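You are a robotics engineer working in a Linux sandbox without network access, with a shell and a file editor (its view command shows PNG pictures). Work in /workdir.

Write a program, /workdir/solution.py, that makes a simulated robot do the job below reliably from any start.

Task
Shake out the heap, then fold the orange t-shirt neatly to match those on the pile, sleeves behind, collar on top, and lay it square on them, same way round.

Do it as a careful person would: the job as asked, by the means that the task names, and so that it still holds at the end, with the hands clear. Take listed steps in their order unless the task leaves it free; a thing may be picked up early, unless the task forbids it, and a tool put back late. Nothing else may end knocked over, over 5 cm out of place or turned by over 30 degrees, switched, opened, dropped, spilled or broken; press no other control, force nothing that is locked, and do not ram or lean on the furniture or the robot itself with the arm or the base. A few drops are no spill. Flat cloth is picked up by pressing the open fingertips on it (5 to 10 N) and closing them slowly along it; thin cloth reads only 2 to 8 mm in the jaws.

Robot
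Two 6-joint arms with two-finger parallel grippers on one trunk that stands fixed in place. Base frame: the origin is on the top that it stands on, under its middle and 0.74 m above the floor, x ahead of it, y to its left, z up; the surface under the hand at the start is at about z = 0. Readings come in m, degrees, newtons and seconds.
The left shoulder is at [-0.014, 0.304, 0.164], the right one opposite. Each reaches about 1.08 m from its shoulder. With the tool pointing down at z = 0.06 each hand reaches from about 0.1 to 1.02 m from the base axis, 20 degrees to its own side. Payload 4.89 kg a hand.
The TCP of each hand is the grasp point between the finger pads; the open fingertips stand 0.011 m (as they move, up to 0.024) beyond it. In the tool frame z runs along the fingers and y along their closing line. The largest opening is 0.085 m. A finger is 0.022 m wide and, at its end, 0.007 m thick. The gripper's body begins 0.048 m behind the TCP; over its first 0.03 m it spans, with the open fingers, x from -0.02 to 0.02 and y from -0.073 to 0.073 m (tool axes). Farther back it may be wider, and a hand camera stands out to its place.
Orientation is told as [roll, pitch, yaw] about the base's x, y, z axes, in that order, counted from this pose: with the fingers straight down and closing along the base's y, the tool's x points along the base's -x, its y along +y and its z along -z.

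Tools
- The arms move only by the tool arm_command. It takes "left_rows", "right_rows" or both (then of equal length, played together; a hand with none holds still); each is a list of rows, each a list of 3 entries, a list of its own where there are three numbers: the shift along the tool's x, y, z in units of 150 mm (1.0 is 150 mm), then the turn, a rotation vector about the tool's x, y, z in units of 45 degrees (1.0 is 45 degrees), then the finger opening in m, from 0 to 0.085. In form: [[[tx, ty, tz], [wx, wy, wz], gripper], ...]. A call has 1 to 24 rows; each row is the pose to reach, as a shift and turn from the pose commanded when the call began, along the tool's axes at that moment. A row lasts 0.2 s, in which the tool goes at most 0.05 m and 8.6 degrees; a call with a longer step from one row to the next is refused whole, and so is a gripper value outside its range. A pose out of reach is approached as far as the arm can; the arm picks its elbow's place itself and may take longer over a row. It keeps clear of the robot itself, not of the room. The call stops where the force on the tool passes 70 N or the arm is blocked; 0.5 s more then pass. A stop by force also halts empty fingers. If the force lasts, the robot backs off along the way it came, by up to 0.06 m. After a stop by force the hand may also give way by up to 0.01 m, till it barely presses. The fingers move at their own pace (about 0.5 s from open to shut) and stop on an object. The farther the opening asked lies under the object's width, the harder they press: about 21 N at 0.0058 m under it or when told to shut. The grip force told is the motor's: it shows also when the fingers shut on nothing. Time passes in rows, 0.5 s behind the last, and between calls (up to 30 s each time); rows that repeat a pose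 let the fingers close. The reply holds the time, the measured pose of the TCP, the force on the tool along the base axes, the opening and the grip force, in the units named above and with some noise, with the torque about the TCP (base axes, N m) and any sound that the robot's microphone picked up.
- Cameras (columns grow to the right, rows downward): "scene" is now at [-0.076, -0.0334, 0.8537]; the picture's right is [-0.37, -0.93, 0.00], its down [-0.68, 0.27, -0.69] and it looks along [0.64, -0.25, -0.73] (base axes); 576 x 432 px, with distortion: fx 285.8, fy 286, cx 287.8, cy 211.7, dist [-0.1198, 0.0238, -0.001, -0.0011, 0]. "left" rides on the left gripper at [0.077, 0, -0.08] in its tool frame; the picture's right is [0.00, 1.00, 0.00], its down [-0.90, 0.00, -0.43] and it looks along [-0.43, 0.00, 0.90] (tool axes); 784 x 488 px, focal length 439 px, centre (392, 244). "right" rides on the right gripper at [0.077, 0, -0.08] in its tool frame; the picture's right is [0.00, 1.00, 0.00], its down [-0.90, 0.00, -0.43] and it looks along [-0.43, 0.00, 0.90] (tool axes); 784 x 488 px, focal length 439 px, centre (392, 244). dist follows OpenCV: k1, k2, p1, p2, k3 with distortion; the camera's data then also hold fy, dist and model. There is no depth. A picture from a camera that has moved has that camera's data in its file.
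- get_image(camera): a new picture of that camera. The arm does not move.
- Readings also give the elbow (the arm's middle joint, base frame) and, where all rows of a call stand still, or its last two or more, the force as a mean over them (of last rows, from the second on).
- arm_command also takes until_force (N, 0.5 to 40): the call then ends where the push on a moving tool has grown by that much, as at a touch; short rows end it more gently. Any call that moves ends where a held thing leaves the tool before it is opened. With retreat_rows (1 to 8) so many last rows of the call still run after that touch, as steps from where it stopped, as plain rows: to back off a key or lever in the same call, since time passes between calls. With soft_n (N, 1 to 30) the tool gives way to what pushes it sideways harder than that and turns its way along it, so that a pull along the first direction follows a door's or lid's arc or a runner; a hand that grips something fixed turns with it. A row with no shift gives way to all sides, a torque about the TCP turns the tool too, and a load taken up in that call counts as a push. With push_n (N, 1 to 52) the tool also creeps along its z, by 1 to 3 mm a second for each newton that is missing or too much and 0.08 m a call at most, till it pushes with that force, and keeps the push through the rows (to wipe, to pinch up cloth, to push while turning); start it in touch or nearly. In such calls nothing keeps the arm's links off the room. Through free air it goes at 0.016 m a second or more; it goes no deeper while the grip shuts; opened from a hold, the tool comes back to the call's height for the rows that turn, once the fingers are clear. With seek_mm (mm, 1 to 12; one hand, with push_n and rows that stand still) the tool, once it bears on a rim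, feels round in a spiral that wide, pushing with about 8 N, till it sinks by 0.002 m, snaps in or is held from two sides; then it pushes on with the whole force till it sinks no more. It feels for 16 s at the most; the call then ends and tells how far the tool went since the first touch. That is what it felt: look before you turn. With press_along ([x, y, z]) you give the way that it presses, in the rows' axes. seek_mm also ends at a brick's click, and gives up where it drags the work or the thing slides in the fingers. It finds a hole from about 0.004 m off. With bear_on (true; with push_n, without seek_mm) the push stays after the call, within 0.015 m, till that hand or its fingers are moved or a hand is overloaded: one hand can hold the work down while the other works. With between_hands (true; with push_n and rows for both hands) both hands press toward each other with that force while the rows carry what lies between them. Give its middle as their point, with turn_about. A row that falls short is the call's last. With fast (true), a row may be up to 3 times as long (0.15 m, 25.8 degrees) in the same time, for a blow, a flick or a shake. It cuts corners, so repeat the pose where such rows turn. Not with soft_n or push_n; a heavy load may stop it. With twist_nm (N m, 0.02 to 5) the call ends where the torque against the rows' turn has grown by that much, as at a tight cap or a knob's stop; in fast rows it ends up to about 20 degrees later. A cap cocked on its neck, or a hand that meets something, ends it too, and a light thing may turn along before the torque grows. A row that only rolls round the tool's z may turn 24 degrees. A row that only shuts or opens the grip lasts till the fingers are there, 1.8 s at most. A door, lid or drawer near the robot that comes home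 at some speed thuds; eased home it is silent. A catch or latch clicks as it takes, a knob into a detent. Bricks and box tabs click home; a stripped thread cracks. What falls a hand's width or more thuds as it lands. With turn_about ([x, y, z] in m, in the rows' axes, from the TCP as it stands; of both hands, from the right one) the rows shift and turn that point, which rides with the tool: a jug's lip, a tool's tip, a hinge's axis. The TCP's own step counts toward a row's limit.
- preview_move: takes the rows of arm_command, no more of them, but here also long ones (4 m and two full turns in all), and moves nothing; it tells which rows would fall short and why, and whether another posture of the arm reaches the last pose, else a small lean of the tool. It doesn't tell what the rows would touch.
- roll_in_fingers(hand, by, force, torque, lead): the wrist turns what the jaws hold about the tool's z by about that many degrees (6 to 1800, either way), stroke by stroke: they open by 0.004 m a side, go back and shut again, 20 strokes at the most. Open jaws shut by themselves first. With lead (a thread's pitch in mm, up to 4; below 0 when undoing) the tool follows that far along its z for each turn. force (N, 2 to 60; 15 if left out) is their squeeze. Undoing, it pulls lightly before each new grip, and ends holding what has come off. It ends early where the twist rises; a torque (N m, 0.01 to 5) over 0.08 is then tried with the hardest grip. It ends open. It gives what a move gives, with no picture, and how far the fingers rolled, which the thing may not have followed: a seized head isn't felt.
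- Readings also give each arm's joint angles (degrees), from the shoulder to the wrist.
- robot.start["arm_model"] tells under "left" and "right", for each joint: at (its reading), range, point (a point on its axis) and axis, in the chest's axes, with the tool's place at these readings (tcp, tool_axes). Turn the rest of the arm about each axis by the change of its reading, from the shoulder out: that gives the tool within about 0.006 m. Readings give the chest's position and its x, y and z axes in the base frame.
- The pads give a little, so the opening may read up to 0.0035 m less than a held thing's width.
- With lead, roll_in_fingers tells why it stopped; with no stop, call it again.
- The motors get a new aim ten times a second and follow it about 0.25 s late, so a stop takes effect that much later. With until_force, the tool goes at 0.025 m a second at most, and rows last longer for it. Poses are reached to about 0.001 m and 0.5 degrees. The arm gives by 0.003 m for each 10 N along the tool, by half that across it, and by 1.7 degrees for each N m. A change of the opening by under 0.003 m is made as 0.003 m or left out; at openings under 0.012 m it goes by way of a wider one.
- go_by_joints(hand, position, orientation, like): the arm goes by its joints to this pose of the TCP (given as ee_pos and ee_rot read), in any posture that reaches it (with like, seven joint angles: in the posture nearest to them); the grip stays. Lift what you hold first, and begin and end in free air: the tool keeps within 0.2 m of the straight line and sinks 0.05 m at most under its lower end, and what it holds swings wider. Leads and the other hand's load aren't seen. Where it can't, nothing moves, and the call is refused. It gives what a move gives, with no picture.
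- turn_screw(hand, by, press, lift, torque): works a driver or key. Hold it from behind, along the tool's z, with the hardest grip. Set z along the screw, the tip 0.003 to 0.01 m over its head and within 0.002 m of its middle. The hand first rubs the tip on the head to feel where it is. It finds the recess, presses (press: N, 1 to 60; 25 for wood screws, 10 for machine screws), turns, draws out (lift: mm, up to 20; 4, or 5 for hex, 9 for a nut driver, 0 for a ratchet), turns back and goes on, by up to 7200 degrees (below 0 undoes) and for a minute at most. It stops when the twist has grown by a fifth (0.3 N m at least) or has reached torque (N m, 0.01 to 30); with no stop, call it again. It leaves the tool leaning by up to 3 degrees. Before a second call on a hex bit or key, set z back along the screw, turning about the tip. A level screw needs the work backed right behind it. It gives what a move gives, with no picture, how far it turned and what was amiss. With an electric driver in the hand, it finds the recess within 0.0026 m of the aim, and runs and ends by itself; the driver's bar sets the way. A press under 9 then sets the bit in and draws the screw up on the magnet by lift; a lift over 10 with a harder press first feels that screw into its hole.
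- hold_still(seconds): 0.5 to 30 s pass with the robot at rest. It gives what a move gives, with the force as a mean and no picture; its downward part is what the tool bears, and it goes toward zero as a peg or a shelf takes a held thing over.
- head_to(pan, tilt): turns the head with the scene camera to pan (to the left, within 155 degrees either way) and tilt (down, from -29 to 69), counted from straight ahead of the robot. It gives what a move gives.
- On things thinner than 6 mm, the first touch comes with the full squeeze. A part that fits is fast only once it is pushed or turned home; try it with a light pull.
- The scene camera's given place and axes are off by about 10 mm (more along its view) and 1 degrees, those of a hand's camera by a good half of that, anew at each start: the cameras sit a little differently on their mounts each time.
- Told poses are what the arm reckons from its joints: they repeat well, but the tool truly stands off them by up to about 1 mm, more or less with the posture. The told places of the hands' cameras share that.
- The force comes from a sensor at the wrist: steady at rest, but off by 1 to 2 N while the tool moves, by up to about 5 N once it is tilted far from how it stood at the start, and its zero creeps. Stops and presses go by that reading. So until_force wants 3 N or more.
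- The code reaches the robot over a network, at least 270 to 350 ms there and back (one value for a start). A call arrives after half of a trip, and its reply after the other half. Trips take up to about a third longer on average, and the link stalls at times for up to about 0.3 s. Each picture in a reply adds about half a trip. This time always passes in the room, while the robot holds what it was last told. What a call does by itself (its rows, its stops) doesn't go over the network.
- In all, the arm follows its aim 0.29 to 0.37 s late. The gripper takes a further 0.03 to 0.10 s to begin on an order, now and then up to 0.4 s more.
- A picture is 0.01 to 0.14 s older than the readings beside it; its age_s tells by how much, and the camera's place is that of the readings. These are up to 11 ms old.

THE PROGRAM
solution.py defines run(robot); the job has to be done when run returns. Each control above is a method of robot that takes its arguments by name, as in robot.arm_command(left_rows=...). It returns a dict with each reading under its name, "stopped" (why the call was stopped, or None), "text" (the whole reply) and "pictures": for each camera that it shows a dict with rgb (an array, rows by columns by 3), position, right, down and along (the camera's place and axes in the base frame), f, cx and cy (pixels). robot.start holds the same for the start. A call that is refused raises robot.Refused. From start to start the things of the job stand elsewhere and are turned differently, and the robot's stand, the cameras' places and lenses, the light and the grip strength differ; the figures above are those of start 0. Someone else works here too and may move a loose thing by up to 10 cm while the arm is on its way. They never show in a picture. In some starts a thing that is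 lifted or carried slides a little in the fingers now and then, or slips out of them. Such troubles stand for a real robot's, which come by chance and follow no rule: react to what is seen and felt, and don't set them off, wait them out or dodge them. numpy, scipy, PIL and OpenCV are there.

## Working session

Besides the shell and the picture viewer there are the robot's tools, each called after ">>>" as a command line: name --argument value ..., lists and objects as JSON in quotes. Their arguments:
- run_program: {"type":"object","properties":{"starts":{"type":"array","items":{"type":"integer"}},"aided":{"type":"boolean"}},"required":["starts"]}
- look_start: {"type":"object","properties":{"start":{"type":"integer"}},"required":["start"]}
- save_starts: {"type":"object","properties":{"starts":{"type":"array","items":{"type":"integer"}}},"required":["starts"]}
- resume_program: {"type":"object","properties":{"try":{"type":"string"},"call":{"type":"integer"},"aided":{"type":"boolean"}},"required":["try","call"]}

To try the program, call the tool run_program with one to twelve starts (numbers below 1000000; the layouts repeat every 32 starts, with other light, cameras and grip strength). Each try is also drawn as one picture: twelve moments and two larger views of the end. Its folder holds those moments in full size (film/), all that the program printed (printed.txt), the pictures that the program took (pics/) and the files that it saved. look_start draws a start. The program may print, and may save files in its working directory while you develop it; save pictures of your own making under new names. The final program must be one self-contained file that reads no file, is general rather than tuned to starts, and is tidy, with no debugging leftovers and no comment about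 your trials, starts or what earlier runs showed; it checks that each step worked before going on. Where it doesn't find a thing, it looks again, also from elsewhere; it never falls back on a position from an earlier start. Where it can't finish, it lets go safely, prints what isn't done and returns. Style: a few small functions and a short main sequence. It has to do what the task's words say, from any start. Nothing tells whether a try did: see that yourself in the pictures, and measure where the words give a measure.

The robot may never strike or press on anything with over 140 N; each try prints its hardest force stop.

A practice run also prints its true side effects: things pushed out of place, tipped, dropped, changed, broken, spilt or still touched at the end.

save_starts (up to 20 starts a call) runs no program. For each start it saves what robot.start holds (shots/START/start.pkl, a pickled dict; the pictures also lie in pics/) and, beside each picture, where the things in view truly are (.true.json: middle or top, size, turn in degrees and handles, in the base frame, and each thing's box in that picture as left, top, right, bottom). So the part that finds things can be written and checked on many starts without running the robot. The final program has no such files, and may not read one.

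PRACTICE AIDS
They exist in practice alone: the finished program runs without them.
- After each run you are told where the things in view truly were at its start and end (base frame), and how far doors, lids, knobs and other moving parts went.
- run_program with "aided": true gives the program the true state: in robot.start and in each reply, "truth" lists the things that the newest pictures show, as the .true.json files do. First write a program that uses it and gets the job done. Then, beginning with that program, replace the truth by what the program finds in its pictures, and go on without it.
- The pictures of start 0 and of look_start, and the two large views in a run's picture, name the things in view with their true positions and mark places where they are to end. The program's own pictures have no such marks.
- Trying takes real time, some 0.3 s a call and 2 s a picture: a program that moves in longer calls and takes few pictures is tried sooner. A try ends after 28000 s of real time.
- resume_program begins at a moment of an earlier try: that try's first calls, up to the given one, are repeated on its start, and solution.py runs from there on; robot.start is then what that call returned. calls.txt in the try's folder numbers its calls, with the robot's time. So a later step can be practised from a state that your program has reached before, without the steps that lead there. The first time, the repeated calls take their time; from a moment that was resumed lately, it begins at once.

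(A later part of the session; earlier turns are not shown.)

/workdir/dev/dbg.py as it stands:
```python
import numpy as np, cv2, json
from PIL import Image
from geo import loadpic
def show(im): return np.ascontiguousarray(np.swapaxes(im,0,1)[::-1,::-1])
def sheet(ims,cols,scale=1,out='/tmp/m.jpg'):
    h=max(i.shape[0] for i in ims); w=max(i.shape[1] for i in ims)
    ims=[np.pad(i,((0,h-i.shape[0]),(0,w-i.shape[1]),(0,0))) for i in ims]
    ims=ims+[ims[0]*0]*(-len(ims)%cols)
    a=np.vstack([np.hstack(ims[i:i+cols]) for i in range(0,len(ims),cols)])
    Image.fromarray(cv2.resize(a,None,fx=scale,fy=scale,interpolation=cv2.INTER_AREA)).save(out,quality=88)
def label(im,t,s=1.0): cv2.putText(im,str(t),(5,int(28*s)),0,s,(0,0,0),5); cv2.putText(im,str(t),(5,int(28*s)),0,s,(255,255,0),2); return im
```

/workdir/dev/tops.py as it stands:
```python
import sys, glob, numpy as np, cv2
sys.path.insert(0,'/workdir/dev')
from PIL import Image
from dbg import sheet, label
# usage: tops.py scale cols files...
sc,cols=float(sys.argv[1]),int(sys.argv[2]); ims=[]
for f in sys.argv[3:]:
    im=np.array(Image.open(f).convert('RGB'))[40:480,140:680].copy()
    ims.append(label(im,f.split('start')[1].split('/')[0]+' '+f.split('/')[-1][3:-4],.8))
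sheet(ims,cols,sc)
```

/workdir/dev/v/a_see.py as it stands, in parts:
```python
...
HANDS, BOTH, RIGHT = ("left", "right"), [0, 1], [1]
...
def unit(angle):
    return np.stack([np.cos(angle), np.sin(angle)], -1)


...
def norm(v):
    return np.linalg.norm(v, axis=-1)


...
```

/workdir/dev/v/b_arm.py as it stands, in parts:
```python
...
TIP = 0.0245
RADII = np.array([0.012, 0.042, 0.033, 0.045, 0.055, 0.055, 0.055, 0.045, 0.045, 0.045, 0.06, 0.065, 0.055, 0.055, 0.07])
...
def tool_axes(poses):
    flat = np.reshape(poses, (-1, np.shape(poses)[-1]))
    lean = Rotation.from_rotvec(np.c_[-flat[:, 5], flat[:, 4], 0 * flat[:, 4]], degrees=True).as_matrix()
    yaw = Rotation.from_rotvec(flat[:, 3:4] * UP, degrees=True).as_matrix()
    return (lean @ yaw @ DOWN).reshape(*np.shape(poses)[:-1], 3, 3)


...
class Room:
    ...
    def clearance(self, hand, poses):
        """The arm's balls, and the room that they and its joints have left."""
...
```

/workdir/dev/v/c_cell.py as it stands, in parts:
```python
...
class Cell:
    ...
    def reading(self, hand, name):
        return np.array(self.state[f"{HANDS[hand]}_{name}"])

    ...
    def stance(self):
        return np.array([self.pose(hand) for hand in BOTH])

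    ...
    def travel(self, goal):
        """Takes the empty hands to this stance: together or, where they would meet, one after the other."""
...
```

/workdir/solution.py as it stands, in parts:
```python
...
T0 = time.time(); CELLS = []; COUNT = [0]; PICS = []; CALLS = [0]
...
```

View /tmp/m.jpg

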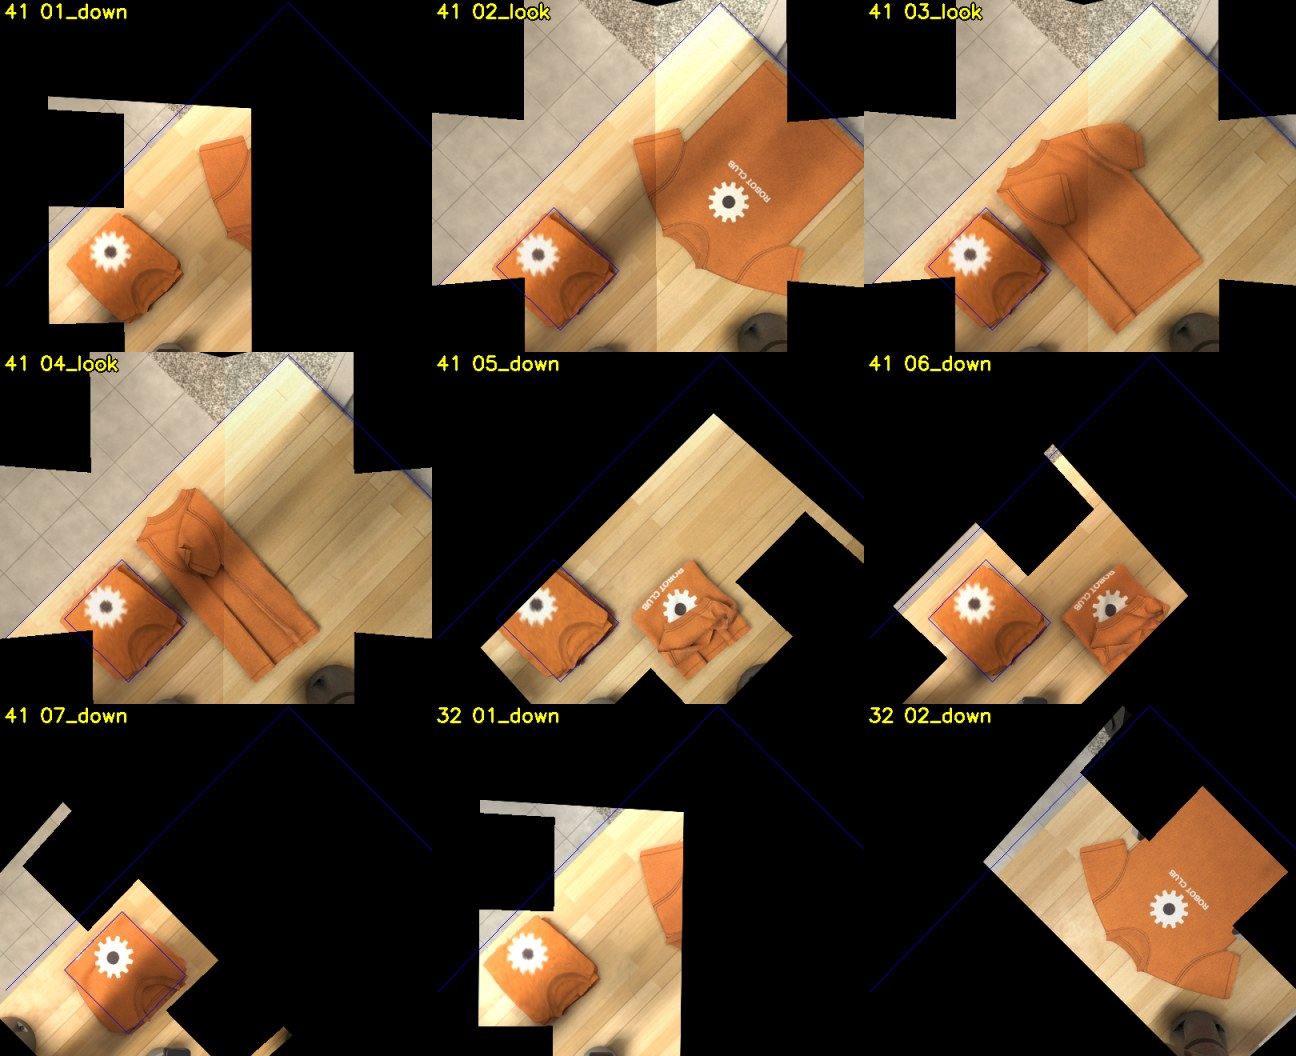

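```bash
cd /workdir; python3 dev/tops.py 0.6 4 runs/007_start{38,44,48,53}/top0[23]*.png runs/007_start{51,58}/top0[34]*.png
```

```text
(no output)
```

View /tmp/m.jpg

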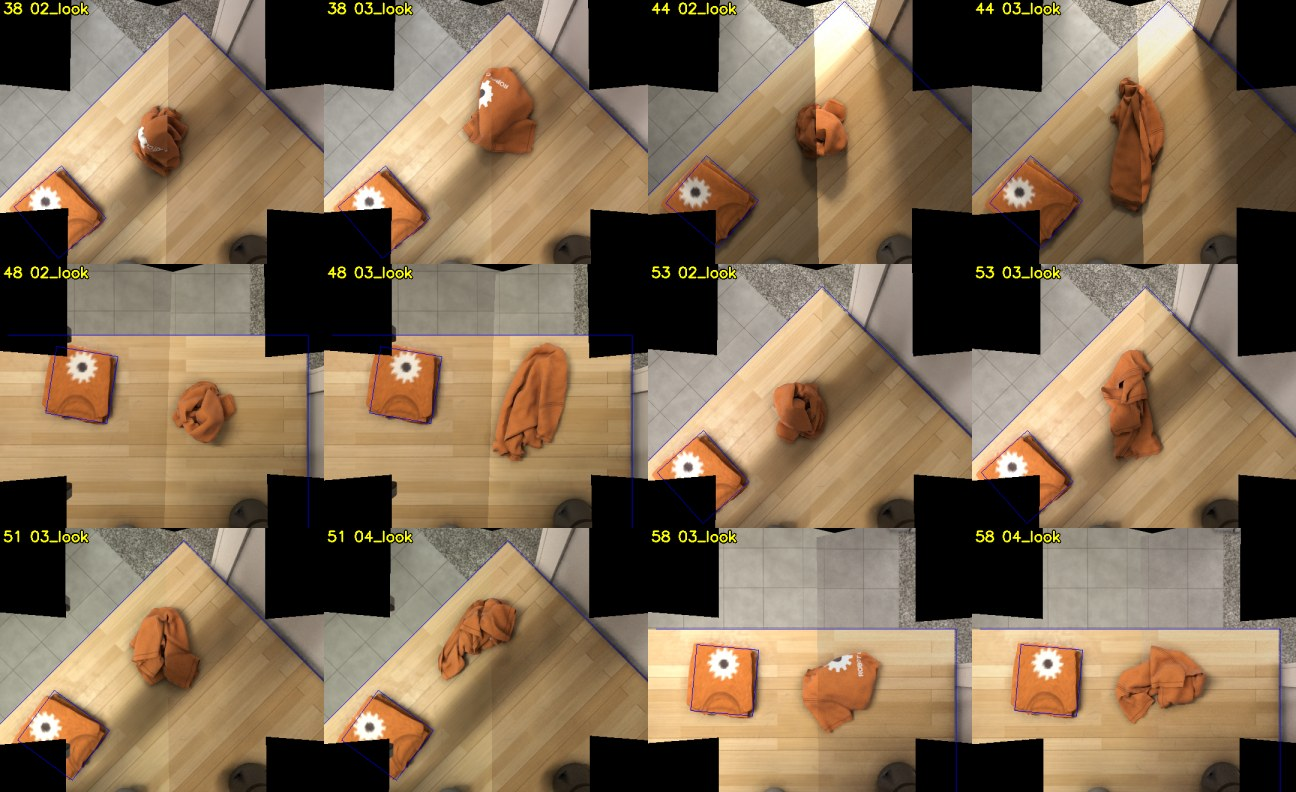

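View /workdir/runs/007_start51/film.png

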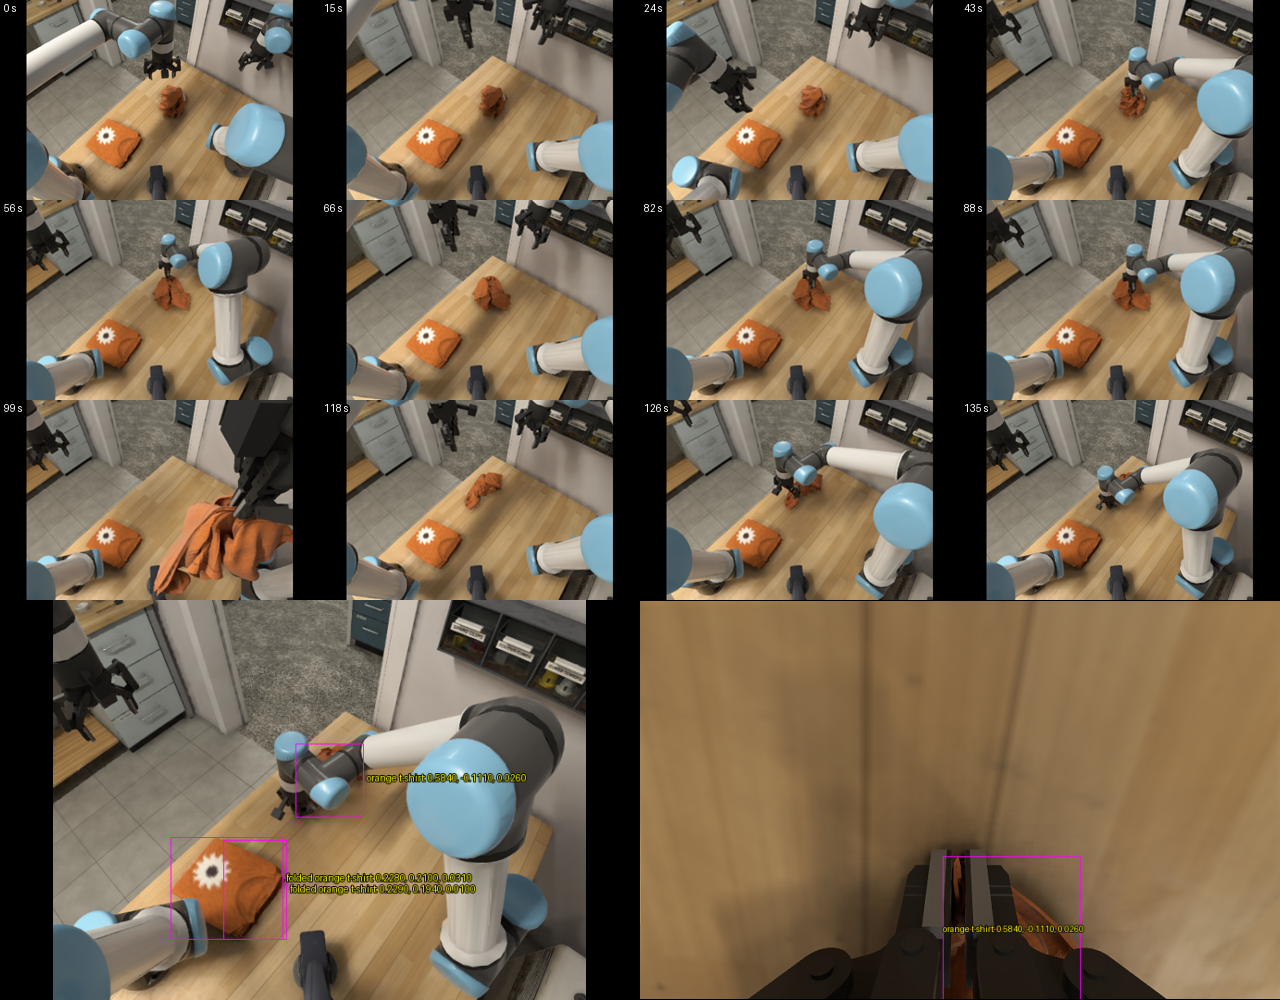

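```bash
cd /workdir; cat > dev/probe.py <<'EOF'

import pickle, time, re
def rows_for(cell, path):
    o = {}
    for hand in BOTH:
        poses, axes = np.array(path)[:, hand], cell.axes(hand)
        goals = tool_axes(poses)
        shifts = (poses[:, :3] - TIP * goals[:, :, 2] - cell.reading(hand, "ee_pos")) @ axes / 0.15
        turns = Rotation.from_matrix(axes.T @ goals).as_rotvec(degrees=True) / 45
        o[HANDS[hand] + "_rows"] = [[s.tolist(), t.tolist(), 0.04] for s, t in zip(shifts, turns)]
    return o
def full_gap(room, st):
    (l, lg), (r, rg) = (room.clearance(h, st[..., h, :]) for h in BOTH)
    return (norm(l[..., :, None, :] - r[..., None, :, :]) - RADII - RADII[:, None]).min((-1, -2)), np.minimum(lg.min(-1), rg.min(-1)), np.minimum(lg[..., 15:20].min(-1), rg[..., 15:20].min(-1))
def run(robot):
    import os
    n = int(os.getcwd().split('start')[-1].split('_')[0]); rng = np.random.default_rng(n)
    cell = Cell(robot); room = cell.room; out = []; T0 = time.time()
    cell.travel(np.array([[0.4, 0.2, 0.25, 0, 0, 0], [0.45, -0.3, 0.25, 0, 0, 0.]]))
    now = cell.stance()
    while time.time() - T0 < 420:
        c = np.array([rng.uniform(0.1, 0.7), rng.uniform(-0.55, 0.35)]); d = unit(rng.uniform(-0.3, np.pi + 0.3)) * rng.uniform(0.03, 0.28)
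        z = rng.choice([0.003, 0.02, 0.1, 0.15, 0.25, 0.45])
        goal = np.array([[*(c + s * d), z, rng.uniform(-170, 170), *rng.normal(0, 15, 2)] for s in (1, -1)])
        mid = now + rng.uniform(0, 0.6) * (goal - now) * [0, 0, 1, 1, 1, 1]
        mid[:, 3:] = goal[:, 3:] * rng.uniform(0.3, 1); mid[:, 2] = max(z, 0.1)
        line = np.linspace(mid, goal + 0.3 * (goal - mid) * [1, 1, 0, 0, 0, 0], 200)
        arms, env, joints = full_gap(room, line)
        g = np.minimum(arms, env + 0.02)
        if g[0] < 0.06 or g.min() > -0.02: continue
        a = np.argmax(g < 0.06); b = min(np.argmax(g < -0.02) + 8, 199)
        if joints[:b].min() < 0.01: continue
        path = np.vstack([np.linspace(now, mid, 3)[1:], np.linspace(line[a], line[b], 22)])
        try: r = robot.preview_move(**rows_for(cell, path))
        except robot.Refused as e: print('refused', e); continue
        out.append((path, r['text']))
        if len(out) < 4: print(r)
    pickle.dump(out, open('probe.pkl', 'wb')); print(len(out))
EOF
cat dev/v/a_see.py dev/v/b_arm.py dev/v/c_cell.py dev/probe.py > solution.py
```

```text
(no output)
```

>>> run_program --starts '[12,13,19,20,21,24,6,25]' --aided true

```text
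start 12: the program ran to its end; ended at 159 s after 507 calls; force stops 0; side effects: none; picture: runs/008_start12/film.png
truly, at the start (base frame, m): orange t-shirt middle [0.478, -0.162, 0.038], its own corners (two of the hem, then the upper outer ends) [[0.423, -0.125, 0.002], [0.476, -0.135, 0.002], [0.558, -0.234, 0.001], [0.417, -0.204, 0.001]], the middle of its top edge [0.5, -0.197, 0.052], 16% lying open; folded orange t-shirt middle [0.247, 0.208, 0.031], turned 141.0 degrees; folded orange t-shirt middle [0.245, 0.193, 0.01], turned 139.0 degrees
truly, at the end (base frame, m): orange t-shirt middle [0.478, -0.162, 0.038], its own corners (two of the hem, then the upper outer ends) [[0.423, -0.125, 0.002], [0.476, -0.135, 0.002], [0.558, -0.234, 0.001], [0.417, -0.204, 0.001]], the middle of its top edge [0.5, -0.197, 0.052], 16% lying open; folded orange t-shirt middle [0.247, 0.208, 0.031], turned 141.0 degrees; folded orange t-shirt middle [0.245, 0.193, 0.01], turned 139.0 degrees
about the base axes)', 'right hand would fall short': 'row 20, 21, 22, 23, 24 (row 20: the arm would meet the other arm; short by 0.007 m and 1.0 degrees; no clear posture reaches the last pose from here; it does with the tool turned by [4.0, -15.0, -1.0] degrees about the base axes)', 'truth': [{'name': 'orange t-shirt', 'centre': [0.478, -0.162, 0.038], 'corners': [[0.554, -0.088, 0.002], [0.396, -0.109, 0.014], [0.431, -0.242, 0.048], [0.573, -0.23, 0.002]], 'top_z': 0.122, 'own_corners': [[0.423, -0.125, 0.002], [0.476, -0.135, 0.002], [0.558, -0.234, 0.001], [0.417, -0.204, 0.001]], 'lies_open': 0.16, 'neck': [0.5, -0.197, 0.052]}, {'name': 'folded orange t-shirt', 'centre': [0.247, 0.208, 0.031], 'size': [0.215, 0.244, 0.021], 'yaw': 141.0, 'tilt':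 0, 'foot_top_z': [0.021, 0.041]}, {'name': 'folded orange t-shirt', 'centre': [0.245, 0.193, 0.01], 'size': [0.215, 0.244, 0.021], 'yaw': 139.0, 'tilt': 0, 'foot_top_z': [-0.002, 0.022]}], 'pictures': {}}
{'stopped': None, 'text': 'every row is in reach', 'every row is in reach': '', 'truth': [{'name': 'orange t-shirt', 'centre': [0.478, -0.162, 0.038], 'corners': [[0.554, -0.088, 0.002], [0.396, -0.109, 0.014], [0.431, -0.242, 0.048], [0.573, -0.23, 0.002]], 'top_z': 0.122, 'own_corners': [[0.423, -0.125, 0.002], [0.476, -0.135, 0.002], [0.558, -0.234, 0.001], [0.417, -0.204, 0.001]], 'lies_open': 0.16, 'neck': [0.5, -0.197, 0.052]}, {'name': 'folded orange t-shirt', 'centre': [0.247, 0.208, 0.031], 'size': [0.215, 0.244, 0.021], 'yaw': 141.0, 'tilt': 0, 'foot_top_z': [0.021, 0.041]}, {'name': 'folded orange t-shirt', 'centre': [0.245, 0.193, 0.01], 'size': [0.215, 0.244, 0.021], 'yaw': 139.0, 'tilt': 0, 'foot_top_z': [-0.002, 0.022]}], 'pictures': {}}
{'stopped': None, 'text': 'every row is in reach', 'every row is in reach': '', 'truth': [{'name': 'orange t-shirt', 'centre': [0.478, -0.162, 0.038], 'corners': [[0.554, -0.088, 0.002], [0.396, -0.109, 0.014], [0.431, -0.242, 0.048], [0.573, -0.23, 0.002]], 'top_z': 0.122, 'own_corners': [[0.423, -0.125, 0.002], [0.476, -0.135, 0.002], [0.558, -0.234, 0.001], [0.417, -0.204, 0.001]], 'lies_open': 0.16, 'neck': [0.5, -0.197, 0.052]}, {'name': 'folded orange t-shirt', 'centre': [0.247, 0.208, 0.031], 'size': [0.215, 0.244, 0.021], 'yaw': 141.0, 'tilt': 0, 'foot_top_z': [0.021, 0.041]}, {'name': 'folded orange t-shirt', 'centre': [0.245, 0.193, 0.01], 'size': [0.215, 0.244, 0.021], 'yaw': 139.0, 'tilt': 0, 'foot_top_z': [-0.002, 0.022]}], 'pictures': {}}
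506

start 13: the program ran to its end; ended at 165 s after 508 calls; force stops 0; side effects: none; picture: runs/008_start13/film.png
truly, at the start (base frame, m): orange t-shirt middle [0.478, -0.162, 0.038], its own corners (two of the hem, then the upper outer ends) [[0.423, -0.125, 0.002], [0.476, -0.135, 0.002], [0.558, -0.234, 0.001], [0.417, -0.204, 0.001]], the middle of its top edge [0.5, -0.197, 0.052], 16% lying open; folded orange t-shirt middle [0.271, 0.189, 0.031], turned 134.0 degrees; folded orange t-shirt middle [0.266, 0.181, 0.01], turned 132.0 degrees
truly, at the end (base frame, m): orange t-shirt middle [0.478, -0.162, 0.038], its own corners (two of the hem, then the upper outer ends) [[0.423, -0.125, 0.002], [0.476, -0.135, 0.002], [0.558, -0.234, 0.001], [0.417, -0.204, 0.001]], the middle of its top edge [0.5, -0.197, 0.052], 16% lying open; folded orange t-shirt middle [0.271, 0.189, 0.031], turned 134.0 degrees; folded orange t-shirt middle [0.266, 0.181, 0.01], turned 132.0 degrees
_corners': [[0.423, -0.125, 0.002], [0.476, -0.135, 0.002], [0.558, -0.234, 0.001], [0.417, -0.204, 0.001]], 'lies_open': 0.16, 'neck': [0.5, -0.197, 0.052]}, {'name': 'folded orange t-shirt', 'centre': [0.271, 0.189, 0.031], 'size': [0.215, 0.244, 0.021], 'yaw': 134.0, 'tilt': 0, 'foot_top_z': [0.021, 0.041]}, {'name': 'folded orange t-shirt', 'centre': [0.266, 0.181, 0.01], 'size': [0.215, 0.244, 0.021], 'yaw': 132.0, 'tilt': 0, 'foot_top_z': [-0.002, 0.022]}], 'pictures': {}}
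{'stopped': None, 'text': 'every row is in reach', 'every row is in reach': '', 'truth': [{'name': 'orange t-shirt', 'centre': [0.478, -0.162, 0.038], 'corners': [[0.554, -0.088, 0.002], [0.396, -0.109, 0.014], [0.431, -0.242, 0.048], [0.573, -0.23, 0.002]], 'top_z': 0.122, 'own_corners': [[0.423, -0.125, 0.002], [0.476, -0.135, 0.002], [0.558, -0.234, 0.001], [0.417, -0.204, 0.001]], 'lies_open': 0.16, 'neck': [0.5, -0.197, 0.052]}, {'name': 'folded orange t-shirt', 'centre': [0.271, 0.189, 0.031], 'size': [0.215, 0.244, 0.021], 'yaw': 134.0, 'tilt': 0, 'foot_top_z': [0.021, 0.041]}, {'name': 'folded orange t-shirt', 'centre': [0.266, 0.181, 0.01], 'size': [0.215, 0.244, 0.021], 'yaw': 132.0, 'tilt': 0, 'foot_top_z': [-0.002, 0.022]}], 'pictures': {}}
{'stopped': None, 'text': "right hand would fall short: row 19, 20, 21, 22, 23, 24 (row 19: the arm would meet the robot's body; short by 0.004 m and 0.0 degrees; no clear posture reaches the last pose from here; it does with the tool turned by [-11.0, 10.0, 0.0] degrees about the base axes)", 'right hand would fall short': "row 19, 20, 21, 22, 23, 24 (row 19: the arm would meet the robot's body; short by 0.004 m and 0.0 degrees; no clear posture reaches the last pose from here; it does with the tool turned by [-11.0, 10.0, 0.0] degrees about the base axes)", 'truth': [{'name': 'orange t-shirt', 'centre': [0.478, -0.162, 0.038], 'corners': [[0.554, -0.088, 0.002], [0.396, -0.109, 0.014], [0.431, -0.242, 0.048], [0.573, -0.23, 0.002]], 'top_z': 0.122, 'own_corners': [[0.423, -0.125, 0.002], [0.476, -0.135, 0.002], [0.558, -0.234, 0.001], [0.417, -0.204, 0.001]], 'lies_open': 0.16, 'neck': [0.5, -0.197, 0.052]}, {'name': 'folded orange t-shirt', 'centre': [0.271, 0.189, 0.031], 'size': [0.215, 0.244, 0.021], 'yaw': 134.0, 'tilt':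 0, 'foot_top_z': [0.021, 0.041]}, {'name': 'folded orange t-shirt', 'centre': [0.266, 0.181, 0.01], 'size': [0.215, 0.244, 0.021], 'yaw': 132.0, 'tilt': 0, 'foot_top_z': [-0.002, 0.022]}], 'pictures': {}}
507

start 19: the program ran to its end; ended at 173 s after 499 calls; force stops 0; side effects: none; picture: runs/008_start19/film.png
truly, at the start (base frame, m): orange t-shirt middle [0.456, -0.135, 0.035], its own corners (two of the hem, then the upper outer ends) [[0.518, -0.083, 0.002], [0.474, -0.148, 0.002], [0.376, -0.079, 0.001], [0.551, -0.145, 0.004]], the middle of its top edge [0.362, -0.153, 0.001], 17% lying open
truly, at the end (base frame, m): orange t-shirt middle [0.456, -0.135, 0.035], its own corners (two of the hem, then the upper outer ends) [[0.518, -0.083, 0.002], [0.474, -0.148, 0.002], [0.376, -0.079, 0.001], [0.551, -0.145, 0.004]], the middle of its top edge [0.362, -0.153, 0.001], 17% lying open; folded orange t-shirt middle [0.228, 0.21, 0.031], turned 146.0 degrees; folded orange t-shirt middle [0.229, 0.194, 0.01], turned 144.0 degrees
{'stopped': None, 'text': 'every row is in reach', 'every row is in reach': '', 'truth': [{'name': 'orange t-shirt', 'centre': [0.456, -0.135, 0.035], 'corners': [[0.58, -0.113, 0.013], [0.418, -0.042, 0.01], [0.347, -0.149, 0.006], [0.489, -0.224, 0.01]], 'top_z': 0.126, 'own_corners': [[0.518, -0.083, 0.002], [0.474, -0.148, 0.002], [0.376, -0.079, 0.001], [0.551, -0.145, 0.004]], 'lies_open': 0.17, 'neck': [0.362, -0.153, 0.001]}, {'name': 'folded orange t-shirt', 'centre': [0.228, 0.21, 0.031], 'size': [0.215, 0.244, 0.021], 'yaw': 146.0, 'tilt': 0, 'foot_top_z': [0.021, 0.041]}, {'name': 'folded orange t-shirt', 'centre': [0.229, 0.194, 0.01], 'size': [0.215, 0.244, 0.021], 'yaw':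 144.0, 'tilt': 0, 'foot_top_z': [-0.002, 0.022]}], 'pictures': {}}
{'stopped': None, 'text': 'every row is in reach', 'every row is in reach': '', 'truth': [{'name': 'orange t-shirt', 'centre': [0.456, -0.135, 0.035], 'corners': [[0.58, -0.113, 0.013], [0.418, -0.042, 0.01], [0.347, -0.149, 0.006], [0.489, -0.224, 0.01]], 'top_z': 0.126, 'own_corners': [[0.518, -0.083, 0.002], [0.474, -0.148, 0.002], [0.376, -0.079, 0.001], [0.551, -0.145, 0.004]], 'lies_open': 0.17, 'neck': [0.362, -0.153, 0.001]}, {'name': 'folded orange t-shirt', 'centre': [0.228, 0.21, 0.031], 'size': [0.215, 0.244, 0.021], 'yaw': 146.0, 'tilt': 0, 'foot_top_z': [0.021, 0.041]}, {'name': 'folded orange t-shirt', 'centre': [0.229, 0.194, 0.01], 'size': [0.215, 0.244, 0.021], 'yaw': 144.0, 'tilt': 0, 'foot_top_z': [-0.002, 0.022]}], 'pictures': {}}
{'stopped': None, 'text': 'every row is in reach', 'every row is in reach': '', 'truth': [{'name': 'orange t-shirt', 'centre': [0.456, -0.135, 0.035], 'corners': [[0.58, -0.113, 0.013], [0.418, -0.042, 0.01], [0.347, -0.149, 0.006], [0.489, -0.224, 0.01]], 'top_z': 0.126, 'own_corners': [[0.518, -0.083, 0.002], [0.474, -0.148, 0.002], [0.376, -0.079, 0.001], [0.551, -0.145, 0.004]], 'lies_open': 0.17, 'neck': [0.362, -0.153, 0.001]}, {'name': 'folded orange t-shirt', 'centre': [0.228, 0.21, 0.031], 'size': [0.215, 0.244, 0.021], 'yaw': 146.0, 'tilt': 0, 'foot_top_z': [0.021, 0.041]}, {'name': 'folded orange t-shirt', 'centre': [0.229, 0.194, 0.01], 'size': [0.215, 0.244, 0.021], 'yaw': 144.0, 'tilt': 0, 'foot_top_z': [-0.002, 0.022]}], 'pictures': {}}
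498

start 20: the program ran to its end; ended at 177 s after 473 calls; force stops 0; side effects: none; picture: runs/008_start20/film.png
truly, at the start (base frame, m): orange t-shirt middle [0.54, -0.191, 0.038], its own corners (two of the hem, then the upper outer ends) [[0.595, -0.229, 0.002], [0.542, -0.218, 0.002], [0.46, -0.119, 0.001], [0.601, -0.149, 0.001]], the middle of its top edge [0.518, -0.156, 0.052], 16% lying open; folded orange t-shirt middle [0.277, 0.172, 0.031], turned 129.0 degrees; folded orange t-shirt middle [0.269, 0.167, 0.01], turned 127.0 degrees
truly, at the end (base frame, m): orange t-shirt middle [0.54, -0.191, 0.038], its own corners (two of the hem, then the upper outer ends) [[0.595, -0.229, 0.002], [0.542, -0.218, 0.002], [0.46, -0.119, 0.001], [0.601, -0.149, 0.001]], the middle of its top edge [0.518, -0.156, 0.052], 16% lying open; folded orange t-shirt middle [0.277, 0.172, 0.031], turned 129.0 degrees; folded orange t-shirt middle [0.269, 0.167, 0.01], turned 127.0 degrees
041]}, {'name': 'folded orange t-shirt', 'centre': [0.269, 0.167, 0.01], 'size': [0.215, 0.244, 0.021], 'yaw': 127.0, 'tilt': 0, 'foot_top_z': [-0.002, 0.022]}], 'pictures': {}}
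{'stopped': None, 'text': 'left hand would fall short: row 19, 20, 21, 22, 23, 24 (row 19: the arm would meet the other arm; short by 0.008 m and 1.0 degrees; another posture of the arm reaches the last pose)', 'left hand would fall short': 'row 19, 20, 21, 22, 23, 24 (row 19: the arm would meet the other arm; short by 0.008 m and 1.0 degrees; another posture of the arm reaches the last pose)', 'truth': [{'name': 'orange t-shirt', 'centre': [0.54, -0.191, 0.038], 'corners': [[0.587, -0.111, 0.048], [0.445, -0.123, 0.002], [0.465, -0.265, 0.002], [0.623, -0.245, 0.014]], 'top_z': 0.122, 'own_corners': [[0.595, -0.229, 0.002], [0.542, -0.218, 0.002], [0.46, -0.119, 0.001], [0.601, -0.149, 0.001]], 'lies_open': 0.16, 'neck': [0.518, -0.156, 0.052]}, {'name': 'folded orange t-shirt', 'centre': [0.277, 0.172, 0.031], 'size': [0.215, 0.244, 0.021], 'yaw': 129.0, 'tilt': 0, 'foot_top_z': [0.021, 0.041]}, {'name': 'folded orange t-shirt', 'centre': [0.269, 0.167, 0.01], 'size': [0.215, 0.244, 0.021], 'yaw': 127.0, 'tilt': 0, 'foot_top_z': [-0.002, 0.022]}], 'pictures': {}}
{'stopped': None, 'text': "right hand would fall short: row 21, 22, 23, 24 (row 21: the arm would meet the robot's body; short by 0.006 m and 0.0 degrees; no clear posture reaches the last pose from here; it does with the tool turned by [-15.0, -1.0, -3.0] degrees about the base axes)", 'right hand would fall short': "row 21, 22, 23, 24 (row 21: the arm would meet the robot's body; short by 0.006 m and 0.0 degrees; no clear posture reaches the last pose from here; it does with the tool turned by [-15.0, -1.0, -3.0] degrees about the base axes)", 'truth': [{'name': 'orange t-shirt', 'centre': [0.54, -0.191, 0.038], 'corners': [[0.587, -0.111, 0.048], [0.445, -0.123, 0.002], [0.465, -0.265, 0.002], [0.623, -0.245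, 0.014]], 'top_z': 0.122, 'own_corners': [[0.595, -0.229, 0.002], [0.542, -0.218, 0.002], [0.46, -0.119, 0.001], [0.601, -0.149, 0.001]], 'lies_open': 0.16, 'neck': [0.518, -0.156, 0.052]}, {'name': 'folded orange t-shirt', 'centre': [0.277, 0.172, 0.031], 'size': [0.215, 0.244, 0.021], 'yaw': 129.0, 'tilt': 0, 'foot_top_z': [0.021, 0.041]}, {'name': 'folded orange t-shirt', 'centre': [0.269, 0.167, 0.01], 'size': [0.215, 0.244, 0.021], 'yaw': 127.0, 'tilt': 0, 'foot_top_z': [-0.002, 0.022]}], 'pictures': {}}
472

start 21: the program ran to its end; ended at 171 s after 482 calls; force stops 0; side effects: none; picture: runs/008_start21/film.png
truly, at the start (base frame, m): orange t-shirt middle [0.434, -0.085, 0.038], its own corners (two of the hem, then the upper outer ends) [[0.489, -0.122, 0.002], [0.436, -0.112, 0.002], [0.354, -0.013, 0.001], [0.495, -0.043, 0.001]], the middle of its top edge [0.412, -0.05, 0.052], 16% lying open
truly, at the end (base frame, m): orange t-shirt middle [0.434, -0.085, 0.038], its own corners (two of the hem, then the upper outer ends) [[0.489, -0.122, 0.002], [0.436, -0.112, 0.002], [0.354, -0.013, 0.001], [0.495, -0.043, 0.001]], the middle of its top edge [0.412, -0.05, 0.052], 16% lying open; folded orange t-shirt middle [0.209, 0.238, 0.031], turned 132.0 degrees; folded orange t-shirt middle [0.203, 0.232, 0.01], turned 129.0 degrees
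] degrees about the base axes)', 'right hand would fall short': 'row 12 (row 12: the arm would meet the other arm; short by 0.004 m and 0.0 degrees; no clear posture reaches the last pose from here; it does with the tool turned by [12.0, 27.0, -1.0] degrees about the base axes)', 'truth': [{'name': 'orange t-shirt', 'centre': [0.434, -0.085, 0.038], 'corners': [[0.481, -0.005, 0.048], [0.339, -0.017, 0.002], [0.359, -0.159, 0.002], [0.516, -0.139, 0.014]], 'top_z': 0.122, 'own_corners': [[0.489, -0.122, 0.002], [0.436, -0.112, 0.002], [0.354, -0.013, 0.001], [0.495, -0.043, 0.001]], 'lies_open': 0.16, 'neck': [0.412, -0.05, 0.052]}, {'name': 'folded orange t-shirt', 'centre': [0.209, 0.238, 0.031], 'size': [0.215, 0.244, 0.021], 'yaw': 132.0, 'tilt': 0, 'foot_top_z': [0.021, 0.041]}, {'name': 'folded orange t-shirt', 'centre': [0.203, 0.232, 0.01], 'size': [0.215, 0.244, 0.021], 'yaw': 129.0, 'tilt': 0, 'foot_top_z': [-0.002, 0.022]}], 'pictures': {}}
{'stopped': None, 'text': 'every row is in reach', 'every row is in reach': '', 'truth': [{'name': 'orange t-shirt', 'centre': [0.434, -0.085, 0.038], 'corners': [[0.481, -0.005, 0.048], [0.339, -0.017, 0.002], [0.359, -0.159, 0.002], [0.516, -0.139, 0.014]], 'top_z': 0.122, 'own_corners': [[0.489, -0.122, 0.002], [0.436, -0.112, 0.002], [0.354, -0.013, 0.001], [0.495, -0.043, 0.001]], 'lies_open': 0.16, 'neck': [0.412, -0.05, 0.052]}, {'name': 'folded orange t-shirt', 'centre': [0.209, 0.238, 0.031], 'size': [0.215, 0.244, 0.021], 'yaw': 132.0, 'tilt': 0, 'foot_top_z': [0.021, 0.041]}, {'name': 'folded orange t-shirt', 'centre': [0.203, 0.232, 0.01], 'size': [0.215, 0.244, 0.021], 'yaw': 129.0, 'tilt': 0, 'foot_top_z': [-0.002, 0.022]}], 'pictures': {}}
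{'stopped': None, 'text': 'every row is in reach', 'every row is in reach': '', 'truth': [{'name': 'orange t-shirt', 'centre': [0.434, -0.085, 0.038], 'corners': [[0.481, -0.005, 0.048], [0.339, -0.017, 0.002], [0.359, -0.159, 0.002], [0.516, -0.139, 0.014]], 'top_z': 0.122, 'own_corners': [[0.489, -0.122, 0.002], [0.436, -0.112, 0.002], [0.354, -0.013, 0.001], [0.495, -0.043, 0.001]], 'lies_open': 0.16, 'neck': [0.412, -0.05, 0.052]}, {'name': 'folded orange t-shirt', 'centre': [0.209, 0.238, 0.031], 'size': [0.215, 0.244, 0.021], 'yaw': 132.0, 'tilt': 0, 'foot_top_z': [0.021, 0.041]}, {'name': 'folded orange t-shirt', 'centre': [0.203, 0.232, 0.01], 'size': [0.215, 0.244, 0.021], 'yaw': 129.0, 'tilt': 0, 'foot_top_z': [-0.002, 0.022]}], 'pictures': {}}
481

start 24: the program ran to its end; ended at 167 s after 485 calls; force stops 0; side effects: none; picture: runs/008_start24/film.png
truly, at the start (base frame, m): orange t-shirt middle [0.478, -0.162, 0.038], its own corners (two of the hem, then the upper outer ends) [[0.423, -0.125, 0.002], [0.476, -0.135, 0.002], [0.558, -0.234, 0.001], [0.417, -0.204, 0.001]], the middle of its top edge [0.5, -0.197, 0.052], 16% lying open
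truly, at the end (base frame, m): orange t-shirt middle [0.478, -0.162, 0.038], its own corners (two of the hem, then the upper outer ends) [[0.423, -0.125, 0.002], [0.476, -0.135, 0.002], [0.558, -0.234, 0.001], [0.417, -0.204, 0.001]], the middle of its top edge [0.5, -0.197, 0.052], 16% lying open; folded orange t-shirt middle [0.258, 0.177, 0.031], turned 138.0 degrees; folded orange t-shirt middle [0.255, 0.167, 0.01], turned 135.0 degrees
: 138.0, 'tilt': 0, 'foot_top_z': [0.021, 0.041]}, {'name': 'folded orange t-shirt', 'centre': [0.255, 0.167, 0.01], 'size': [0.215, 0.244, 0.021], 'yaw': 135.0, 'tilt': 0, 'foot_top_z': [-0.002, 0.022]}], 'pictures': {}}
{'stopped': None, 'text': "right hand would fall short: row 21, 22, 23, 24 (row 21: the arm would meet the robot's body; short by 0.003 m and 0.0 degrees; no clear posture reaches the last pose from here; it does with the tool turned by [-6.0, 14.0, -1.0] degrees about the base axes)", 'right hand would fall short': "row 21, 22, 23, 24 (row 21: the arm would meet the robot's body; short by 0.003 m and 0.0 degrees; no clear posture reaches the last pose from here; it does with the tool turned by [-6.0, 14.0, -1.0] degrees about the base axes)", 'truth': [{'name': 'orange t-shirt', 'centre': [0.478, -0.162, 0.038], 'corners': [[0.554, -0.088, 0.002], [0.396, -0.109, 0.014], [0.431, -0.242, 0.048], [0.573, -0.23, 0.002]], 'top_z': 0.122, 'own_corners': [[0.423, -0.125, 0.002], [0.476, -0.135, 0.002], [0.558, -0.234, 0.001], [0.417, -0.204, 0.001]], 'lies_open': 0.16, 'neck': [0.5, -0.197, 0.052]}, {'name': 'folded orange t-shirt', 'centre': [0.258, 0.177, 0.031], 'size': [0.215, 0.244, 0.021], 'yaw': 138.0, 'tilt': 0, 'foot_top_z': [0.021, 0.041]}, {'name': 'folded orange t-shirt', 'centre': [0.255, 0.167, 0.01], 'size':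 [0.215, 0.244, 0.021], 'yaw': 135.0, 'tilt': 0, 'foot_top_z': [-0.002, 0.022]}], 'pictures': {}}
{'stopped': None, 'text': 'left hand would fall short: row 21 (row 21: the arm would meet the other arm; short by 0.003 m and 0.0 degrees; another posture of the arm reaches the last pose)', 'left hand would fall short': 'row 21 (row 21: the arm would meet the other arm; short by 0.003 m and 0.0 degrees; another posture of the arm reaches the last pose)', 'truth': [{'name': 'orange t-shirt', 'centre': [0.478, -0.162, 0.038], 'corners': [[0.554, -0.088, 0.002], [0.396, -0.109, 0.014], [0.431, -0.242, 0.048], [0.573, -0.23, 0.002]], 'top_z': 0.122, 'own_corners': [[0.423, -0.125, 0.002], [0.476, -0.135, 0.002], [0.558, -0.234, 0.001], [0.417, -0.204, 0.001]], 'lies_open': 0.16, 'neck': [0.5, -0.197, 0.052]}, {'name': 'folded orange t-shirt', 'centre': [0.258, 0.177, 0.031], 'size': [0.215, 0.244, 0.021], 'yaw': 138.0, 'tilt': 0, 'foot_top_z': [0.021, 0.041]}, {'name': 'folded orange t-shirt', 'centre': [0.255, 0.167, 0.01], 'size': [0.215, 0.244, 0.021], 'yaw': 135.0, 'tilt': 0, 'foot_top_z': [-0.002, 0.022]}], 'pictures': {}}
484

start 6: the program ran to its end; ended at 178 s after 497 calls; force stops 0; side effects: none; picture: runs/008_start6/film.png
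truly, at the start (base frame, m): orange t-shirt middle [0.456, -0.112, 0.035], its own corners (two of the hem, then the upper outer ends) [[0.394, -0.164, 0.002], [0.438, -0.099, 0.002], [0.536, -0.168, 0.001], [0.361, -0.102, 0.004]], the middle of its top edge [0.55, -0.094, 0.001], 17% lying open; folded orange t-shirt middle [0.213, 0.223, 0.031], turned 131.0 degrees; folded orange t-shirt middle [0.206, 0.217, 0.01], turned 128.0 degrees
truly, at the end (base frame, m): orange t-shirt middle [0.456, -0.112, 0.035], its own corners (two of the hem, then the upper outer ends) [[0.394, -0.164, 0.002], [0.438, -0.099, 0.002], [0.536, -0.168, 0.001], [0.361, -0.102, 0.004]], the middle of its top edge [0.55, -0.094, 0.001], 17% lying open; folded orange t-shirt middle [0.213, 0.223, 0.031], turned 131.0 degrees; folded orange t-shirt middle [0.206, 0.217, 0.01], turned 128.0 degrees
': [0.55, -0.094, 0.001]}, {'name': 'folded orange t-shirt', 'centre': [0.213, 0.223, 0.031], 'size': [0.215, 0.244, 0.021], 'yaw': 131.0, 'tilt': 0, 'foot_top_z': [0.021, 0.041]}, {'name': 'folded orange t-shirt', 'centre': [0.206, 0.217, 0.01], 'size': [0.215, 0.244, 0.021], 'yaw': 128.0, 'tilt': 0, 'foot_top_z': [-0.002, 0.022]}], 'pictures': {}}
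{'stopped': None, 'text': 'left hand would fall short: row 20 (row 20: the arm would meet the other arm; short by 0.004 m and 1.0 degrees; another posture of the arm reaches the last pose)\nright hand would fall short: row 19, 20 (row 19: the arm would meet the other arm; short by 0.004 m and 0.0 degrees; no clear posture reaches the last pose from here)', 'left hand would fall short': 'row 20 (row 20: the arm would meet the other arm; short by 0.004 m and 1.0 degrees; another posture of the arm reaches the last pose)', 'right hand would fall short': 'row 19, 20 (row 19: the arm would meet the other arm; short by 0.004 m and 0.0 degrees; no clear posture reaches the last pose from here)', 'truth': [{'name': 'orange t-shirt', 'centre': [0.456, -0.112, 0.035], 'corners': [[0.565, -0.098, 0.006], [0.423, -0.023, 0.01], [0.332, -0.134, 0.013], [0.494, -0.205, 0.01]], 'top_z': 0.126, 'own_corners': [[0.394, -0.164, 0.002], [0.438, -0.099, 0.002], [0.536, -0.168, 0.001], [0.361, -0.102, 0.004]], 'lies_open': 0.17, 'neck': [0.55, -0.094, 0.001]}, {'name': 'folded orange t-shirt', 'centre': [0.213, 0.223, 0.031], 'size': [0.215, 0.244, 0.021], 'yaw': 131.0, 'tilt': 0, 'foot_top_z': [0.021, 0.041]}, {'name': 'folded orange t-shirt', 'centre': [0.206, 0.217, 0.01], 'size': [0.215, 0.244, 0.021], 'yaw': 128.0, 'tilt': 0, 'foot_top_z': [-0.002, 0.022]}], 'pictures': {}}
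{'stopped': None, 'text': 'every row is in reach', 'every row is in reach': '', 'truth': [{'name': 'orange t-shirt', 'centre': [0.456, -0.112, 0.035], 'corners': [[0.565, -0.098, 0.006], [0.423, -0.023, 0.01], [0.332, -0.134, 0.013], [0.494, -0.205, 0.01]], 'top_z': 0.126, 'own_corners': [[0.394, -0.164, 0.002], [0.438, -0.099, 0.002], [0.536, -0.168, 0.001], [0.361, -0.102, 0.004]], 'lies_open': 0.17, 'neck': [0.55, -0.094, 0.001]}, {'name': 'folded orange t-shirt', 'centre': [0.213, 0.223, 0.031], 'size': [0.215, 0.244, 0.021], 'yaw': 131.0, 'tilt': 0, 'foot_top_z': [0.021, 0.041]}, {'name': 'folded orange t-shirt', 'centre': [0.206, 0.217, 0.01], 'size': [0.215, 0.244, 0.021], 'yaw': 128.0, 'tilt': 0, 'foot_top_z': [-0.002, 0.022]}], 'pictures': {}}
496

start 25: the program ran to its end; ended at 186 s after 493 calls; force stops 0; side effects: none; picture: runs/008_start25/film.png
truly, at the start (base frame, m): orange t-shirt middle [0.47, -0.12, 0.038], its own corners (two of the hem, then the upper outer ends) [[0.524, -0.158, 0.002], [0.472, -0.147, 0.002], [0.39, -0.049, 0.001], [0.53, -0.078, 0.001]], the middle of its top edge [0.448, -0.086, 0.052], 16% lying open; folded orange t-shirt middle [0.231, 0.24, 0.031], turned 136.0 degrees; folded orange t-shirt middle [0.227, 0.231, 0.01], turned 133.0 degrees
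truly, at the end (base frame, m): orange t-shirt middle [0.47, -0.12, 0.038], its own corners (two of the hem, then the upper outer ends) [[0.524, -0.158, 0.002], [0.472, -0.147, 0.002], [0.39, -0.049, 0.001], [0.53, -0.078, 0.001]], the middle of its top edge [0.448, -0.086, 0.052], 16% lying open; folded orange t-shirt middle [0.231, 0.24, 0.031], turned 136.0 degrees; folded orange t-shirt middle [0.227, 0.231, 0.01], turned 133.0 degrees
olded orange t-shirt', 'centre': [0.227, 0.231, 0.01], 'size': [0.215, 0.244, 0.021], 'yaw': 133.0, 'tilt': 0, 'foot_top_z': [-0.002, 0.022]}], 'pictures': {}}
{'stopped': None, 'text': 'right hand would fall short: row 12, 13, 14, 15, 16, 17, 18, 19, 20, 21, 22 (row 12: the arm would meet the other arm; short by 0.004 m and 0.0 degrees; no clear posture reaches the last pose from here)', 'right hand would fall short': 'row 12, 13, 14, 15, 16, 17, 18, 19, 20, 21, 22 (row 12: the arm would meet the other arm; short by 0.004 m and 0.0 degrees; no clear posture reaches the last pose from here)', 'truth': [{'name': 'orange t-shirt', 'centre': [0.47, -0.12, 0.038], 'corners': [[0.516, -0.04, 0.048], [0.374, -0.052, 0.002], [0.394, -0.195, 0.002], [0.552, -0.174, 0.014]], 'top_z': 0.122, 'own_corners': [[0.524, -0.158, 0.002], [0.472, -0.147, 0.002], [0.39, -0.049, 0.001], [0.53, -0.078, 0.001]], 'lies_open': 0.16, 'neck': [0.448, -0.086, 0.052]}, {'name': 'folded orange t-shirt', 'centre': [0.231, 0.24, 0.031], 'size': [0.215, 0.244, 0.021], 'yaw': 136.0, 'tilt': 0, 'foot_top_z': [0.021, 0.041]}, {'name': 'folded orange t-shirt', 'centre': [0.227, 0.231, 0.01], 'size': [0.215, 0.244, 0.021], 'yaw': 133.0, 'tilt': 0, 'foot_top_z': [-0.002, 0.022]}], 'pictures': {}}
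{'stopped': None, 'text': 'left hand would fall short: row 22, 23, 24 (row 22: the arm would meet the other arm; short by 0.009 m and 0.0 degrees; no clear posture reaches the last pose from here; it does with the tool turned by [-28.0, -11.0, 1.0] degrees about the base axes)', 'left hand would fall short': 'row 22, 23, 24 (row 22: the arm would meet the other arm; short by 0.009 m and 0.0 degrees; no clear posture reaches the last pose from here; it does with the tool turned by [-28.0, -11.0, 1.0] degrees about the base axes)', 'truth': [{'name': 'orange t-shirt', 'centre': [0.47, -0.12, 0.038], 'corners': [[0.516, -0.04, 0.048], [0.374, -0.052, 0.002], [0.394, -0.195, 0.002], [0.552, -0.174, 0.014]], 'top_z': 0.122, 'own_corners': [[0.524, -0.158, 0.002], [0.472, -0.147, 0.002], [0.39, -0.049, 0.001], [0.53, -0.078, 0.001]], 'lies_open': 0.16, 'neck': [0.448, -0.086, 0.052]}, {'name': 'folded orange t-shirt', 'centre': [0.231, 0.24, 0.031], 'size': [0.215, 0.244, 0.021], 'yaw': 136.0, 'tilt': 0, 'foot_top_z': [0.021, 0.041]}, {'name': 'folded orange t-shirt', 'centre': [0.227, 0.231, 0.01], 'size': [0.215, 0.244, 0.021], 'yaw': 133.0, 'tilt': 0, 'foot_top_z': [-0.002, 0.022]}], 'pictures': {}}
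492
```

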